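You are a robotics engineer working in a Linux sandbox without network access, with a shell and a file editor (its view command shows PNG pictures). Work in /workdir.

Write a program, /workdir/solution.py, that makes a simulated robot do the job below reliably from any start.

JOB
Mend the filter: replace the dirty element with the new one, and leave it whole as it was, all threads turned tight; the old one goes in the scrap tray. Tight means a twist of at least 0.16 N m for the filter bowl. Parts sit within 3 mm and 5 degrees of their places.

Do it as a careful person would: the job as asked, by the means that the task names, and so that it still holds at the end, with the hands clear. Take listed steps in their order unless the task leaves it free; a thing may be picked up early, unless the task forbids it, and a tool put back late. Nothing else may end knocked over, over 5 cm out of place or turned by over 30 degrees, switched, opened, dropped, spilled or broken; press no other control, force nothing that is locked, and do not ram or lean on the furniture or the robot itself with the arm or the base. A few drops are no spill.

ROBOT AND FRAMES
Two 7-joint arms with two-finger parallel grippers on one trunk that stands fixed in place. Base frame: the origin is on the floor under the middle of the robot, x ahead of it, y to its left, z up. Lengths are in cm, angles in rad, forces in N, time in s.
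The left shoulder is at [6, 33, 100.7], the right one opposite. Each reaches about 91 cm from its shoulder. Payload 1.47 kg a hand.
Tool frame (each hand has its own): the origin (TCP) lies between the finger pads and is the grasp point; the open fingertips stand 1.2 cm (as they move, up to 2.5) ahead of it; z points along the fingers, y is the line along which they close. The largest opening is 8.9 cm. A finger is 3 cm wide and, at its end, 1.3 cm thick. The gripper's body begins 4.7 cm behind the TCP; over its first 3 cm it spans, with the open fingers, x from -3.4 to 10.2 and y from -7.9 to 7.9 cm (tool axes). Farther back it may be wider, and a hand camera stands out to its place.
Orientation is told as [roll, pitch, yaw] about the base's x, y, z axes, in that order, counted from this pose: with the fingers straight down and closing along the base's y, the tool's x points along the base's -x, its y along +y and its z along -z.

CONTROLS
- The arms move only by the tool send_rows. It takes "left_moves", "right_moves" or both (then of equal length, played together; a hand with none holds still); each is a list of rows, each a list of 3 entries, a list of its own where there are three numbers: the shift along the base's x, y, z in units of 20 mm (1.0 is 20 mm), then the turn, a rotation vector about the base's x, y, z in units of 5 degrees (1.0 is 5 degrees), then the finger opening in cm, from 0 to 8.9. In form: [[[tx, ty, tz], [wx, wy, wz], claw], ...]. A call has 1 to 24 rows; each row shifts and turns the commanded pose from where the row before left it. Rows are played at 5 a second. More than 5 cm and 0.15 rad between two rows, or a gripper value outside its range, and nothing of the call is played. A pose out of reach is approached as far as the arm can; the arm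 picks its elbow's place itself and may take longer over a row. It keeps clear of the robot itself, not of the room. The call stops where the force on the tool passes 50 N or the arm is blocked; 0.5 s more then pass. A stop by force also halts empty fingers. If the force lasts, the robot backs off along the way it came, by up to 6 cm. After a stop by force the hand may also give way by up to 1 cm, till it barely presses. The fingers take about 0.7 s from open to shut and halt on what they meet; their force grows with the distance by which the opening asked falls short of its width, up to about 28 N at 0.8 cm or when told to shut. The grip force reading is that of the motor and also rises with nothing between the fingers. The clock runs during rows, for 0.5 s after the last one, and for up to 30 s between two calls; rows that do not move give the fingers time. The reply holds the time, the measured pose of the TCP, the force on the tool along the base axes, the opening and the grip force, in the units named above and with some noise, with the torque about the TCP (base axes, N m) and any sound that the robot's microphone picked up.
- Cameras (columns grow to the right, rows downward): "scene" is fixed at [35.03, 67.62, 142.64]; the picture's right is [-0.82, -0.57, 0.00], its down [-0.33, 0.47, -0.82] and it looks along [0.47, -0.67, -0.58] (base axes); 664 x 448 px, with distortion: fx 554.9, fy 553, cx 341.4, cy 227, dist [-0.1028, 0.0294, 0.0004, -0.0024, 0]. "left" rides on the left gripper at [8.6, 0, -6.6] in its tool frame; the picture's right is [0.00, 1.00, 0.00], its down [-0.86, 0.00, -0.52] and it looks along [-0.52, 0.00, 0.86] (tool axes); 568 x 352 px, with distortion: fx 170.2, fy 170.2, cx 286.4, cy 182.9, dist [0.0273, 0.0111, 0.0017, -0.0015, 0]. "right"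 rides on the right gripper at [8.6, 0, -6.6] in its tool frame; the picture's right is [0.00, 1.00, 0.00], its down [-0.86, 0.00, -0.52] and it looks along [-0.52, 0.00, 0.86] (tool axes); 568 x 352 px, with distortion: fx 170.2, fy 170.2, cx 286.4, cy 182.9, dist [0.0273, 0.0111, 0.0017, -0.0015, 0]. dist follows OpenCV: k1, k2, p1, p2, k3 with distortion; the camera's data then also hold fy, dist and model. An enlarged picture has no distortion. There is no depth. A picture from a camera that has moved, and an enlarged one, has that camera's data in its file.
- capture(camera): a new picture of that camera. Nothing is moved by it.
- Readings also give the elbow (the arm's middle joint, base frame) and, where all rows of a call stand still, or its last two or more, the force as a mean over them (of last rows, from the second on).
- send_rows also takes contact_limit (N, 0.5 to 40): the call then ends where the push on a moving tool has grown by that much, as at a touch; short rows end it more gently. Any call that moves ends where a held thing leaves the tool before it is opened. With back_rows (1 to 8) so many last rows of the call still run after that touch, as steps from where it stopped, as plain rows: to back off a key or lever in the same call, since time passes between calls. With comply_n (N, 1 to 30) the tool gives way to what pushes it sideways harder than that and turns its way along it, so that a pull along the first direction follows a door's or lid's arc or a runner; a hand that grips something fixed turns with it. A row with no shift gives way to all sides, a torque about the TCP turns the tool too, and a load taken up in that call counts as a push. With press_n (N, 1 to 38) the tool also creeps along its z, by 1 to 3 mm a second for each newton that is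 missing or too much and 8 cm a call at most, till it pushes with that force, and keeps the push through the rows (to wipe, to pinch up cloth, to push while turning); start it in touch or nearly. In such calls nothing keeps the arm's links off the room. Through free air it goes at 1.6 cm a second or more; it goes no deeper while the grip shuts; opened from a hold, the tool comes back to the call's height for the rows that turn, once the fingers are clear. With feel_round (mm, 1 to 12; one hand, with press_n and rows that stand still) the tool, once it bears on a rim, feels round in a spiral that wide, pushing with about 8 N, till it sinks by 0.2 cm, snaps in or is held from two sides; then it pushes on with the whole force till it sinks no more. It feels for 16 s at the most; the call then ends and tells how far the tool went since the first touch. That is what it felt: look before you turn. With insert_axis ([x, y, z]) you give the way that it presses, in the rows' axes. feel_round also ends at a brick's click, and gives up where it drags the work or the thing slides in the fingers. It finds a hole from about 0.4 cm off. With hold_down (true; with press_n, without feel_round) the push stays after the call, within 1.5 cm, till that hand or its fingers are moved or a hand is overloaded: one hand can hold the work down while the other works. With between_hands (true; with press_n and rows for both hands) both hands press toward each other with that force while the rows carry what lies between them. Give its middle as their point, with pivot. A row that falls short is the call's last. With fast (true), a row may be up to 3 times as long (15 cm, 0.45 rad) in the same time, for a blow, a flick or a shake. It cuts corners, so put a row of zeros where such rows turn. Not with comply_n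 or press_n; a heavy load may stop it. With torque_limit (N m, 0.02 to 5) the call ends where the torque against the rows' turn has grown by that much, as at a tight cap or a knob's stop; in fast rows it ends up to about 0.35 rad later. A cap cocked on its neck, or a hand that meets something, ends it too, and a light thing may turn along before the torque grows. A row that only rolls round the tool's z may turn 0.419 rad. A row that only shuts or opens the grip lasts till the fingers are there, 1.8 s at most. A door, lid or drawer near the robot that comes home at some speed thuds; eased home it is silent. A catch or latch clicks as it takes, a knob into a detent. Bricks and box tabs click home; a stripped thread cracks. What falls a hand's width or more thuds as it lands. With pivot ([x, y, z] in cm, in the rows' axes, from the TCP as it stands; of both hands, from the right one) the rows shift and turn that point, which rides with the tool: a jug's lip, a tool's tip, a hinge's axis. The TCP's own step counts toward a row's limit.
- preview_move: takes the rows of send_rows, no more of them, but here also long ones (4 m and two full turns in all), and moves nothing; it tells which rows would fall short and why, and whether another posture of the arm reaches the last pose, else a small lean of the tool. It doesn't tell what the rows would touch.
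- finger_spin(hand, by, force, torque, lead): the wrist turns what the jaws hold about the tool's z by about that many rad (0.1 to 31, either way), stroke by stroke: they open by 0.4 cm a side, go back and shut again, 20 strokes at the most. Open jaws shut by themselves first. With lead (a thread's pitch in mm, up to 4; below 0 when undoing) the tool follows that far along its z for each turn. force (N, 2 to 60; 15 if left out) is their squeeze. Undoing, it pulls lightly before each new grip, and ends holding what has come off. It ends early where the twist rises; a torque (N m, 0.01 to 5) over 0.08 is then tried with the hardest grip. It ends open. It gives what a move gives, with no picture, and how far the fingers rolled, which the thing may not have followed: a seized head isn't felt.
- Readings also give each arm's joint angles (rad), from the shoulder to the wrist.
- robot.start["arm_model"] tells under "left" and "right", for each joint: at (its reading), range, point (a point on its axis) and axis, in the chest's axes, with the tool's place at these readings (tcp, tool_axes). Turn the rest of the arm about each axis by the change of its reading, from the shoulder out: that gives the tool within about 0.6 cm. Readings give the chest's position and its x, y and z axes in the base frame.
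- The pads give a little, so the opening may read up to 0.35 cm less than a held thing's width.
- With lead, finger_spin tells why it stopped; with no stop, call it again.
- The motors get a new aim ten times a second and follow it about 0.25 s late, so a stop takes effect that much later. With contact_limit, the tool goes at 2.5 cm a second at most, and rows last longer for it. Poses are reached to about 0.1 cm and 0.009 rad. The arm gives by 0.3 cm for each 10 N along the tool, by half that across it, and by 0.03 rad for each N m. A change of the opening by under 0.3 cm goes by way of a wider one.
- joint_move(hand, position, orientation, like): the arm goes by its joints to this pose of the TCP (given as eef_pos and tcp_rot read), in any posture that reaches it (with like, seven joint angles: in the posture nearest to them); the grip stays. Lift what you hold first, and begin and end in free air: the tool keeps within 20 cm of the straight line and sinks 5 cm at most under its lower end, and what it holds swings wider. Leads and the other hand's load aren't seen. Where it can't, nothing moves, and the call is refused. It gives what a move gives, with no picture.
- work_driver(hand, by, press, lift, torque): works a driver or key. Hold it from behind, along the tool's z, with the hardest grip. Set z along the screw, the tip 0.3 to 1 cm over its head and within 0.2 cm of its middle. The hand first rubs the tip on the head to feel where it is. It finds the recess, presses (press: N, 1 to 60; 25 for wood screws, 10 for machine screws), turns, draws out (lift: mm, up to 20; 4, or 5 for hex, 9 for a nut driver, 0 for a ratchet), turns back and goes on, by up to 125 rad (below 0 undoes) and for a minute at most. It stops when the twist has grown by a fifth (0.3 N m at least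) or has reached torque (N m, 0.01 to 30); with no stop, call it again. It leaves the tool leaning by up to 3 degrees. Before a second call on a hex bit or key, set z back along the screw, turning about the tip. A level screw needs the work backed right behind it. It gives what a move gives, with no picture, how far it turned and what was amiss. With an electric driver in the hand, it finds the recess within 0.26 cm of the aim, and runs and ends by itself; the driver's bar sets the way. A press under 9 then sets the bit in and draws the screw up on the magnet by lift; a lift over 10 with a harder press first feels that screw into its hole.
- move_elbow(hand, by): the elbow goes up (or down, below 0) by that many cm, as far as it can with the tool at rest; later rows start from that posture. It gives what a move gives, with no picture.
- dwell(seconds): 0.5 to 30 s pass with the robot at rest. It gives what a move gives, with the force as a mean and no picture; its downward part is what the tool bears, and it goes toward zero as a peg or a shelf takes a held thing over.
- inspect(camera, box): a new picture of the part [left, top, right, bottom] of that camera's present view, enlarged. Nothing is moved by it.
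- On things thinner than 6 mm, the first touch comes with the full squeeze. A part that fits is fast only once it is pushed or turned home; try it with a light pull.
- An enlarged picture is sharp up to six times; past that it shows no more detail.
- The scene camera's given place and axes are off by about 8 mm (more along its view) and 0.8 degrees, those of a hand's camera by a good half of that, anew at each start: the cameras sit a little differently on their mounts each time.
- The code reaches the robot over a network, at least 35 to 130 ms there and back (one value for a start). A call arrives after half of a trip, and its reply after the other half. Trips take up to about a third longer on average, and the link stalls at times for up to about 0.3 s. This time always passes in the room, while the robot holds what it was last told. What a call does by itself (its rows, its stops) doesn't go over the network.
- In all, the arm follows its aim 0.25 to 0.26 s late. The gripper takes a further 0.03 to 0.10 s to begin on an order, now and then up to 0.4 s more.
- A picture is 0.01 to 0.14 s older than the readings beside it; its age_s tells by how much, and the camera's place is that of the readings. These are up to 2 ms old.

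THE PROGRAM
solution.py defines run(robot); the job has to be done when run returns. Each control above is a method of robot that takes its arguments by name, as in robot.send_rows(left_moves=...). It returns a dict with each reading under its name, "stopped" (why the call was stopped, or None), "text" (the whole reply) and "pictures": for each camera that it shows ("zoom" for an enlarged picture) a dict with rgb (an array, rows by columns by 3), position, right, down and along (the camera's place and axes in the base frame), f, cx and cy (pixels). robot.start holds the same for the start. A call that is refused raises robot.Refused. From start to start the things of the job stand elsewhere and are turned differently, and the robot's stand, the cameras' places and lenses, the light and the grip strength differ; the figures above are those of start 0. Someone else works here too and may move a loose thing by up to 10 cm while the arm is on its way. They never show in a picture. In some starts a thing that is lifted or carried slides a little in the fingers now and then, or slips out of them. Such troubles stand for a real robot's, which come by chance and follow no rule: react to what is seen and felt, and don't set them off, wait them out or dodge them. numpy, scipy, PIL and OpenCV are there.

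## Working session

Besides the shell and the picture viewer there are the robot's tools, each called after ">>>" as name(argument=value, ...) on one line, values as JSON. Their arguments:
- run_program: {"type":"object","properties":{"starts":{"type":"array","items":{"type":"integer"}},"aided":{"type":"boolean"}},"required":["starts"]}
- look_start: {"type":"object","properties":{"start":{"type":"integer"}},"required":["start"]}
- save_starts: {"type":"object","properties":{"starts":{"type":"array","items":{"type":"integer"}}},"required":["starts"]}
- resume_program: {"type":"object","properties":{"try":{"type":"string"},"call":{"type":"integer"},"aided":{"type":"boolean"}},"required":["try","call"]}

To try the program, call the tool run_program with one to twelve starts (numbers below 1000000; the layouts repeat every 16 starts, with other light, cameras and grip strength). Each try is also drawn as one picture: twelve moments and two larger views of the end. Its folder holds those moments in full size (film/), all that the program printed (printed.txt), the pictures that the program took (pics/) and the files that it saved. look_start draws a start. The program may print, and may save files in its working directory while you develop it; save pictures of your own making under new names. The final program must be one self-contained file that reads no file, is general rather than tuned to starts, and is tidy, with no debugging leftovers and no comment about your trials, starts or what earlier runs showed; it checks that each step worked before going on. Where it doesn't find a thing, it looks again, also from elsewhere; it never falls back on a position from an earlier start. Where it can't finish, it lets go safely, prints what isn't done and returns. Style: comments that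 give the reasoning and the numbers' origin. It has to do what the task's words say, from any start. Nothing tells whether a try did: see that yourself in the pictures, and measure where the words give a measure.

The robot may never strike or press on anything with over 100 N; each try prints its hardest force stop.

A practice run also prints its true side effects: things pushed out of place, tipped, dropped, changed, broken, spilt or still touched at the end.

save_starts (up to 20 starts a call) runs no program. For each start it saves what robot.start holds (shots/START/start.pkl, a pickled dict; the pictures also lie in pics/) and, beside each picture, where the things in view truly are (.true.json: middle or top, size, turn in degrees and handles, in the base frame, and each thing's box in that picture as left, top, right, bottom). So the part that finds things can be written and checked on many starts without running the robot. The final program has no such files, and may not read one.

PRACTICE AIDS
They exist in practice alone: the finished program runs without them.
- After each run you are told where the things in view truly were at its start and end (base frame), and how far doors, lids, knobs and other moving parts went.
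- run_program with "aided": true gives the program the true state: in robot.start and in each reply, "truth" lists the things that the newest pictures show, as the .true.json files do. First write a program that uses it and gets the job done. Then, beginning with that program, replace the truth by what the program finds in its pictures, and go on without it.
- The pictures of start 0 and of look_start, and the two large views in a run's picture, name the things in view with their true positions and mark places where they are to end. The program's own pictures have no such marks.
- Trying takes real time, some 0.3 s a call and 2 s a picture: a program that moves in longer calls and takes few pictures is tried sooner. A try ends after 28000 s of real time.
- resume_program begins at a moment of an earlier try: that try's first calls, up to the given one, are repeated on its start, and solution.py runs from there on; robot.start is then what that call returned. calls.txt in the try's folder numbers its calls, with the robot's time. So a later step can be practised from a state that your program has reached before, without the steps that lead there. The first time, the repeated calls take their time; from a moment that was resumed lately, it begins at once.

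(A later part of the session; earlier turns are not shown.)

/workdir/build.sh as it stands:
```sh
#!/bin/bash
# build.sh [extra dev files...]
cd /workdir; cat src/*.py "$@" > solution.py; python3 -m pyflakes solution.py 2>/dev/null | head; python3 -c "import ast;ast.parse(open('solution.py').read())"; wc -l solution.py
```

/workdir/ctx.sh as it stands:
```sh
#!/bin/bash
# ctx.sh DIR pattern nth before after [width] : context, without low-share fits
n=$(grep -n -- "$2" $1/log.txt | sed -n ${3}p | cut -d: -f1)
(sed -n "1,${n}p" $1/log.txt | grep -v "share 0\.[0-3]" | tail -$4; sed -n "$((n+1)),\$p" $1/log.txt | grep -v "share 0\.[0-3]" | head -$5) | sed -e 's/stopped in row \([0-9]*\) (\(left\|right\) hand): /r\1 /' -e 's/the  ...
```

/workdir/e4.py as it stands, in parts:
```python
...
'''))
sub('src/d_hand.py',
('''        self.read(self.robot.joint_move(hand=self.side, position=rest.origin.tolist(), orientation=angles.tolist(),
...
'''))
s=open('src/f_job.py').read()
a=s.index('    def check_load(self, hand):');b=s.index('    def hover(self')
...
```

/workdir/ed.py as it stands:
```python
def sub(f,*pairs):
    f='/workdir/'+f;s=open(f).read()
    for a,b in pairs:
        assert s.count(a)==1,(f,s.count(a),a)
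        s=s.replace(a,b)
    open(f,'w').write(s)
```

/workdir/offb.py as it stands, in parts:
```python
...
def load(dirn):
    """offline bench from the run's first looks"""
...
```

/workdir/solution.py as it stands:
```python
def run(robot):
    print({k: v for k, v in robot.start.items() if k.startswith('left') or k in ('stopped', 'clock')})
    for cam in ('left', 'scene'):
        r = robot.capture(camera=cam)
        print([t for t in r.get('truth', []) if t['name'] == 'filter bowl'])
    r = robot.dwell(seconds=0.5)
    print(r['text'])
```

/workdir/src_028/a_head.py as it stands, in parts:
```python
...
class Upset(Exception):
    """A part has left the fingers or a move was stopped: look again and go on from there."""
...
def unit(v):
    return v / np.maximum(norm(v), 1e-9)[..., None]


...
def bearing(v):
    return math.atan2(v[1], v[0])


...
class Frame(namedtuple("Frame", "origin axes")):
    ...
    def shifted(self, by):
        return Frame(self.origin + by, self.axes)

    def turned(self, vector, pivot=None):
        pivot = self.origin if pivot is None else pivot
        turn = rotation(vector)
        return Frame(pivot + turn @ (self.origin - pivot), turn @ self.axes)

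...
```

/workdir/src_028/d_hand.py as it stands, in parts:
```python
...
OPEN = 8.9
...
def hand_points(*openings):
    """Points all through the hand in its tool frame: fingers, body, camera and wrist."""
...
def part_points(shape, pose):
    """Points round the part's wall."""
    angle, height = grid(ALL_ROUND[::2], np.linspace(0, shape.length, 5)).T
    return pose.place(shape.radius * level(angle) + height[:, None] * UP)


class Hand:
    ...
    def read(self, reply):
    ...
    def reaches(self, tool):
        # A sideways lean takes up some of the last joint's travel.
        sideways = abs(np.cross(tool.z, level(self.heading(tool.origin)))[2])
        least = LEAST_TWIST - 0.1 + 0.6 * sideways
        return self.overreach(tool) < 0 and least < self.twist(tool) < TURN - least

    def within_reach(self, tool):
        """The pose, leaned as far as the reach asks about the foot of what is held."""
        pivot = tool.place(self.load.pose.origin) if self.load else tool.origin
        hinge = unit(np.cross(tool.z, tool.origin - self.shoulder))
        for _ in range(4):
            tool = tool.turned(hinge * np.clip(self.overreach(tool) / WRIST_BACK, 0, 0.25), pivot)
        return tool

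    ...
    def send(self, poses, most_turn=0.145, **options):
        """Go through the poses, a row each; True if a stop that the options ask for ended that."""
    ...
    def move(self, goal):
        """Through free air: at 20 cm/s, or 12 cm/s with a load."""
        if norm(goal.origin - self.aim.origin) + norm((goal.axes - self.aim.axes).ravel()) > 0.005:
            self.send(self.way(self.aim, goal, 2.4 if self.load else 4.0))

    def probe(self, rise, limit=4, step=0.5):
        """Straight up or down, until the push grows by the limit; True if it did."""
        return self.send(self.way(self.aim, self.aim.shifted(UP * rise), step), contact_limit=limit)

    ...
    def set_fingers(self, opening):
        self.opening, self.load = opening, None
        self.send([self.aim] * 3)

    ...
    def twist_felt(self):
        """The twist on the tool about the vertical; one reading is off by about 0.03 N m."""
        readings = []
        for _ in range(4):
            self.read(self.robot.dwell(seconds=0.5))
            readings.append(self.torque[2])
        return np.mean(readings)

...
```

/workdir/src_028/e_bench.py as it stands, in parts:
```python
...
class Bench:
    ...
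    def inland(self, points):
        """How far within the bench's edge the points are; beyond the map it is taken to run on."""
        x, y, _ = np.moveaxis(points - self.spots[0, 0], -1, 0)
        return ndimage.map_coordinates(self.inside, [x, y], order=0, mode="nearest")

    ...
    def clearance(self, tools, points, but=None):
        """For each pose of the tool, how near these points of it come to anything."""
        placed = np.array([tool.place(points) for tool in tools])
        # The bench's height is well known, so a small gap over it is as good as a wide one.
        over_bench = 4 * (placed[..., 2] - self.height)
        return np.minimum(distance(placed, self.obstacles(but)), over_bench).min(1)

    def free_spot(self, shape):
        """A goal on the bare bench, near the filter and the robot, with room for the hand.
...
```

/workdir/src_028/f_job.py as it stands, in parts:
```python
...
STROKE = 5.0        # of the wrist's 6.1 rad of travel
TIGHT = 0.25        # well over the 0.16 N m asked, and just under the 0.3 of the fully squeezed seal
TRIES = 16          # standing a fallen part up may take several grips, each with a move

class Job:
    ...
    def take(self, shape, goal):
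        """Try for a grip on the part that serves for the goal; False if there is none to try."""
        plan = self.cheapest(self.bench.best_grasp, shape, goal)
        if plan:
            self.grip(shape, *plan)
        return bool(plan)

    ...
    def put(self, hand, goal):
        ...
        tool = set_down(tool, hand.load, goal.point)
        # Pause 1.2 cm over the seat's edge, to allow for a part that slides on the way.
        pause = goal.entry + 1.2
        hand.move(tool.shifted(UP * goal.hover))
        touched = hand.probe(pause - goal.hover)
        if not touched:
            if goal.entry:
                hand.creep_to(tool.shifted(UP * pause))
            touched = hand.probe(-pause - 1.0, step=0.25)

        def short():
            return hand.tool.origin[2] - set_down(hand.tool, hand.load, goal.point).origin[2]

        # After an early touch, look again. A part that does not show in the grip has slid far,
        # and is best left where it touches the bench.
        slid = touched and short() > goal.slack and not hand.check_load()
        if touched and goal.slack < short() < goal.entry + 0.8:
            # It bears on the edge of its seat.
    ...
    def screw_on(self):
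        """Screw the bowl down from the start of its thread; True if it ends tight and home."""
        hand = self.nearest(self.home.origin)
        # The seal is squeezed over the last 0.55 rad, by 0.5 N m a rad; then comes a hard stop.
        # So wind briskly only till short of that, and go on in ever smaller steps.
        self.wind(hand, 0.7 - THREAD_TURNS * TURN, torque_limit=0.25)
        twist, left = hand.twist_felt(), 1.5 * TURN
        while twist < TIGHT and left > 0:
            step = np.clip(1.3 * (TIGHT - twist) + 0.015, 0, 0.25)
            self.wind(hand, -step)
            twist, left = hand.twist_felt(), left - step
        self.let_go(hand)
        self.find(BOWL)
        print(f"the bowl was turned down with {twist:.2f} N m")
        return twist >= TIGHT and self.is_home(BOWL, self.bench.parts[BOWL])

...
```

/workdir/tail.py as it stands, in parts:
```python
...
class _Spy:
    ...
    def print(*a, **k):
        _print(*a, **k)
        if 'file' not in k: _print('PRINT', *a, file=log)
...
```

>>> resume_program(try="028_start55", call=198, aided=true)

```text
start 55: the program ran to its end; ended at 409 s after 3 calls; force stops 0; side effects: none; picture: runs/032_start55/film.png
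truly, at the start (base frame, cm): element middle [65.1, 32.1, 76.5], turned 103.0 degrees; filter bowl middle [68.5, 4.0, 83.0], turned -90.0 degrees; dirty element middle [68.5, 4.0, 82.0], turned -90.0 degrees; filter scrap top [72.0, -24.4, 74.4], turned -64.0 degrees; plastic cup middle [35.0, 78.0, 90.8], turned -81.0 degrees; plastic cup middle [22.0, 78.0, 90.8], turned -90.0 degrees; cup stack middle [35.0, 78.0, 87.7], turned -81.0 degrees; cup stack middle [22.0, 78.0, 87.7], turned -90.0 degrees; plastic cup middle [35.0, 91.0, 90.8], turned -63.0 degrees; plastic cup middle [22.0, 91.0, 90.8], turned -72.0 degrees; cup stack middle [35.0, 91.0, 87.7], turned -63.0 degrees; cup stack middle [22.0, 91.0, 87.7], turned -72.0 degrees; duct tape middle [55.0, 85.0, 82.4], turned 0.0 degrees
truly, at the end (base frame, cm): element middle [65.1, 32.1, 76.5], turned 103.0 degrees; filter bowl middle [52.2, -3.6, 76.6], turned -96.0 degrees; dirty element middle [68.5, 4.0, 82.0], turned -90.0 degrees; filter scrap top [72.0, -24.4, 74.4], turned -64.0 degrees; scrap tray middle [72.0, -24.4, 75.7], turned -64.0 degrees
{'stopped': None, 'clock': 407.4, 'left_eef_pos': [58.64, 14.63, 88.77], 'left_tcp_rot': [0.012, 1.127, -2.763], 'left_contact_force': [-0.2, 0.1, -0.4], 'left_torque': [0.02, -0.01, -0.01], 'left_grip_width': 0.03, 'left_gripper_force': 16.3, 'left_joint angles': [1.854, 1.15, -1.283, 2.403, 0.435, -0.103, 1.002], 'left_elbow': [3.21, 5.38, 111.42], "left joints allow a turn about the tool's z of": [5.585, -2.793]}
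[{'name': 'filter bowl', 'centre': [52.2, -3.6, 76.6], 'size': [5.4, 5.4, 9.0], 'yaw': -96.0, 'tilt': 89, 'foot_top_z': [73.3, 79.8]}]
[{'name': 'filter bowl', 'centre': [52.2, -3.6, 76.6], 'size': [5.4, 5.4, 9.0], 'yaw': -96.0, 'tilt': 89, 'foot_top_z': [73.3, 79.8]}]
clock: 408.7
left_eef_pos: [58.66, 14.61, 88.79]
left_tcp_rot: [0.012, 1.129, -2.763]
left_contact_force: [1.0, 0.2, 0.6]
left_mean force: [0.19, 0.07, -0.33]
left_torque: [0.0, -0.01, -0.01]
left_grip_width: 0.03
left_gripper_force: 16.1
left_joint angles: [1.855, 1.152, -1.283, 2.402, 0.435, -0.101, 1.004]
left_elbow: [3.21, 5.38, 111.42]
right_eef_pos: [42.01, -33.02, 105.68]
right_tcp_rot: [0.0, -0.003, -0.398]
right_contact_force: [-0.2, -0.6, 0.5]
right_mean force: [-0.12, -0.45, -0.01]
right_torque: [0.02, -0.02, 0.0]
right_grip_width: 8.87
right_gripper_force: 0.1
right_joint angles: [0.197, -0.414, -0.159, 2.182, -0.066, 1.367, -2.681]
right_elbow: [-0.69, -34.97, 129.63]
chest position: [0.01, 0.01, 100.69]
chest axes: [[1.0, 0.0, 0.0], [0.0, 1.0, 0.0], [0.0, 0.0, 1.0]]
```

>>> resume_program(try="028_start55", call=193, aided=true)

```text
start 55: the program ran to its end; ended at 396 s after 3 calls; force stops 0; side effects: none; picture: runs/033_start55/film.png
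truly, at the start (base frame, cm): element middle [65.1, 32.1, 76.5], turned 103.0 degrees; filter bowl middle [68.5, 4.0, 83.0], turned -90.0 degrees; dirty element middle [68.5, 4.0, 82.0], turned -90.0 degrees; filter scrap top [72.0, -24.4, 74.4], turned -64.0 degrees; plastic cup middle [35.0, 78.0, 90.8], turned -81.0 degrees; plastic cup middle [22.0, 78.0, 90.8], turned -90.0 degrees; cup stack middle [35.0, 78.0, 87.7], turned -81.0 degrees; cup stack middle [22.0, 78.0, 87.7], turned -90.0 degrees; plastic cup middle [35.0, 91.0, 90.8], turned -63.0 degrees; plastic cup middle [22.0, 91.0, 90.8], turned -72.0 degrees; cup stack middle [35.0, 91.0, 87.7], turned -63.0 degrees; cup stack middle [22.0, 91.0, 87.7], turned -72.0 degrees; duct tape middle [55.0, 85.0, 82.4], turned 0.0 degrees
truly, at the end (base frame, cm): element middle [65.1, 32.1, 76.5], turned 103.0 degrees; filter bowl middle [52.2, -3.6, 76.6], turned -96.0 degrees; dirty element middle [68.5, 4.0, 82.0], turned -90.0 degrees; filter scrap top [72.0, -24.4, 74.4], turned -64.0 degrees; scrap tray middle [72.0, -24.4, 75.7], turned -64.0 degrees
{'stopped': None, 'clock': 394.1, 'left_eef_pos': [59.55, -7.15, 87.82], 'left_tcp_rot': [0.028, 1.12, -3.009], 'left_contact_force': [1.1, 0.2, 0.0], 'left_torque': [0.01, 0.02, 0.0], 'left_grip_width': 0.0, 'left_gripper_force': 16.1, 'left_joint angles': [1.845, 1.279, -1.241, 1.944, 0.382, 0.091, 1.068], 'left_elbow': [2.83, 4.3, 107.27]}
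[{'name': 'filter bowl', 'centre': [52.2, -3.6, 76.6], 'size': [5.4, 5.4, 9.0], 'yaw': -96.0, 'tilt': 89, 'foot_top_z': [73.3, 79.8]}]
[{'name': 'filter bowl', 'centre': [52.2, -3.6, 76.6], 'size': [5.4, 5.4, 9.0], 'yaw': -96.0, 'tilt': 89, 'foot_top_z': [73.3, 79.8]}]
clock: 395.6
left_eef_pos: [59.55, -7.15, 87.82]
left_tcp_rot: [0.028, 1.12, -3.009]
left_contact_force: [-0.8, -0.2, -0.3]
left_mean force: [0.32, 0.06, 0.2]
left_torque: [0.02, 0.01, -0.04]
left_grip_width: 0.0
left_gripper_force: 16.2
left_joint angles: [1.845, 1.279, -1.241, 1.944, 0.382, 0.091, 1.068]
left_elbow: [2.83, 4.3, 107.27]
right_eef_pos: [42.0, -32.98, 105.69]
right_tcp_rot: [0.0, -0.004, -0.398]
right_contact_force: [-0.3, -0.2, -0.2]
right_mean force: [-0.07, -0.19, 0.15]
right_torque: [-0.01, -0.06, 0.0]
right_grip_width: 8.87
right_gripper_force: 0.1
right_joint angles: [0.197, -0.414, -0.159, 2.182, -0.066, 1.367, -2.681]
right_elbow: [-0.42, -35.02, 129.73]
chest position: [0.01, 0.01, 100.69]
chest axes: [[1.0, 0.0, 0.0], [0.0, 1.0, 0.0], [0.0, 0.0, 1.0]]
```

```bash
cd /workdir && ./build.sh >/dev/null && python3 - <<'E'
import glob,re
import numpy as np
rej=0;tot=0
for f in sorted(glob.glob('runs/02[4-9]*/log.txt')):
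    L=[l for l in open(f).read().split('\n')]
    for i,l in enumerate(L):
        if re.match(r'\d+ [\d.]+ \w \S*grip/probe ',l) and i+1<len(L) and L[i+1].startswith('   FIT'):
            m=re.match(r'\s+FIT (\d+) (\w+) (bowl|new element|dirty element) (\w+) share ([\d.]+) (\[.*?\]) tilt (\S+) err (\[.*?\]|None)',L[i+1])
            nxt=L[i+2]
            ok='grip/grip' in nxt or 'grip/set_fingers' in nxt and 'grip/grip' in nxt
            tot+=1
            if not ok or float(m[7])>45:
                prev=[x for x in L[max(0,i-6):i] if x.startswith('   FIT')]
                pm=re.search(r'share ([\d.]+) .* err (\[.*?\]|None)',prev[-1]) if prev else None
                print(f[5:-8],m[1],m[3],'OK ' if ok else 'REJ','share',m[5],'tilt',m[7],'err',m[8],'| before',pm and pm.groups(), re.search(r'\] (\[.*?\]) F',l)[1])
                rej+=not ok
print(rej,tot)
E
```

```text
026_start26 39 bowl OK  share 0.72 tilt 90.0 err [0.05, -0.12, 0.02] | before ('0.90', '[0.0, -0.13, 0.03]') [0.0, 0.0, 0.317]
026_start26 47 bowl OK  share 0.97 tilt 90.0 err [0.07, 0.01, 0.17] | before ('0.84', '[0.04, -0.01, 0.24]') [0.009, 0.792, 2.607]
026_start35 79 dirty element REJ share 0.11 tilt 0.0 err [1.29, -0.6, 0.1] | before ('0.94', '[-0.07, -0.02, 0.01]') [0.001, -0.002, -0.26]
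026_start35 115 dirty element REJ share 0.11 tilt 0.0 err [1.47, -0.68, 0.05] | before ('0.93', '[-0.08, -0.01, 0.11]') [0.0, 0.0, -0.262]
026_start35 151 dirty element REJ share 0.10 tilt 0.0 err [1.32, -0.6, 0.16] | before ('0.94', '[-0.07, -0.01, 0.02]') [0.0, 0.0, -0.26]
026_start35 187 dirty element REJ share 0.12 tilt 0.0 err [1.33, -0.62, 0.15] | before ('0.93', '[-0.03, -0.0, 0.04]') [0.0, 0.002, -0.26]
026_start37 59 dirty element REJ share 0.49 tilt 0.0 err [-0.13, 0.03, -0.04] | before ('0.51', '[-0.1, 0.05, -0.11]') [0.007, 0.157, 1.052]
027_start34 45 dirty element OK  share 0.97 tilt 90.0 err [0.05, -0.06, 0.01] | before ('0.91', '[0.06, -0.02, 0.06]') [-0.001, 0.002, -1.838]
027_start34 71 new element OK  share 0.99 tilt 90.0 err [-0.16, 0.08, 0.13] | before ('1.00', '[-0.18, 0.13, 0.12]') [-0.01, 1.045, 2.215]
027_start35 81 new element OK  share 0.94 tilt 90.0 err [0.2, -0.02, 0.04] | before ('0.94', '[0.21, 0.01, 0.04]') [0.0, -0.002, -2.08]
027_start35 89 new element OK  share 1.00 tilt 90.0 err [0.13, 0.14, -0.06] | before ('1.00', '[0.1, 0.12, -0.07]') [-0.004, 1.049, 1.308]
027_start40 53 dirty element OK  share 0.98 tilt 90.0 err [0.14, -0.14, 0.04] | before ('1.00', '[0.18, -0.14, -0.03]') [0.0, 0.009, -0.499]
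027_start41 61 dirty element OK  share 0.74 tilt 90.0 err [0.08, -0.08, 0.06] | before ('0.78', '[0.08, 0.02, -0.08]') [-0.002, 0.005, 1.435]
027_start43 48 dirty element OK  share 0.98 tilt 90.0 err [-0.04, 0.06, -0.01] | before ('0.99', '[-0.02, 0.06, -0.04]') [0.002, 0.0, -1.473]
5 106
```

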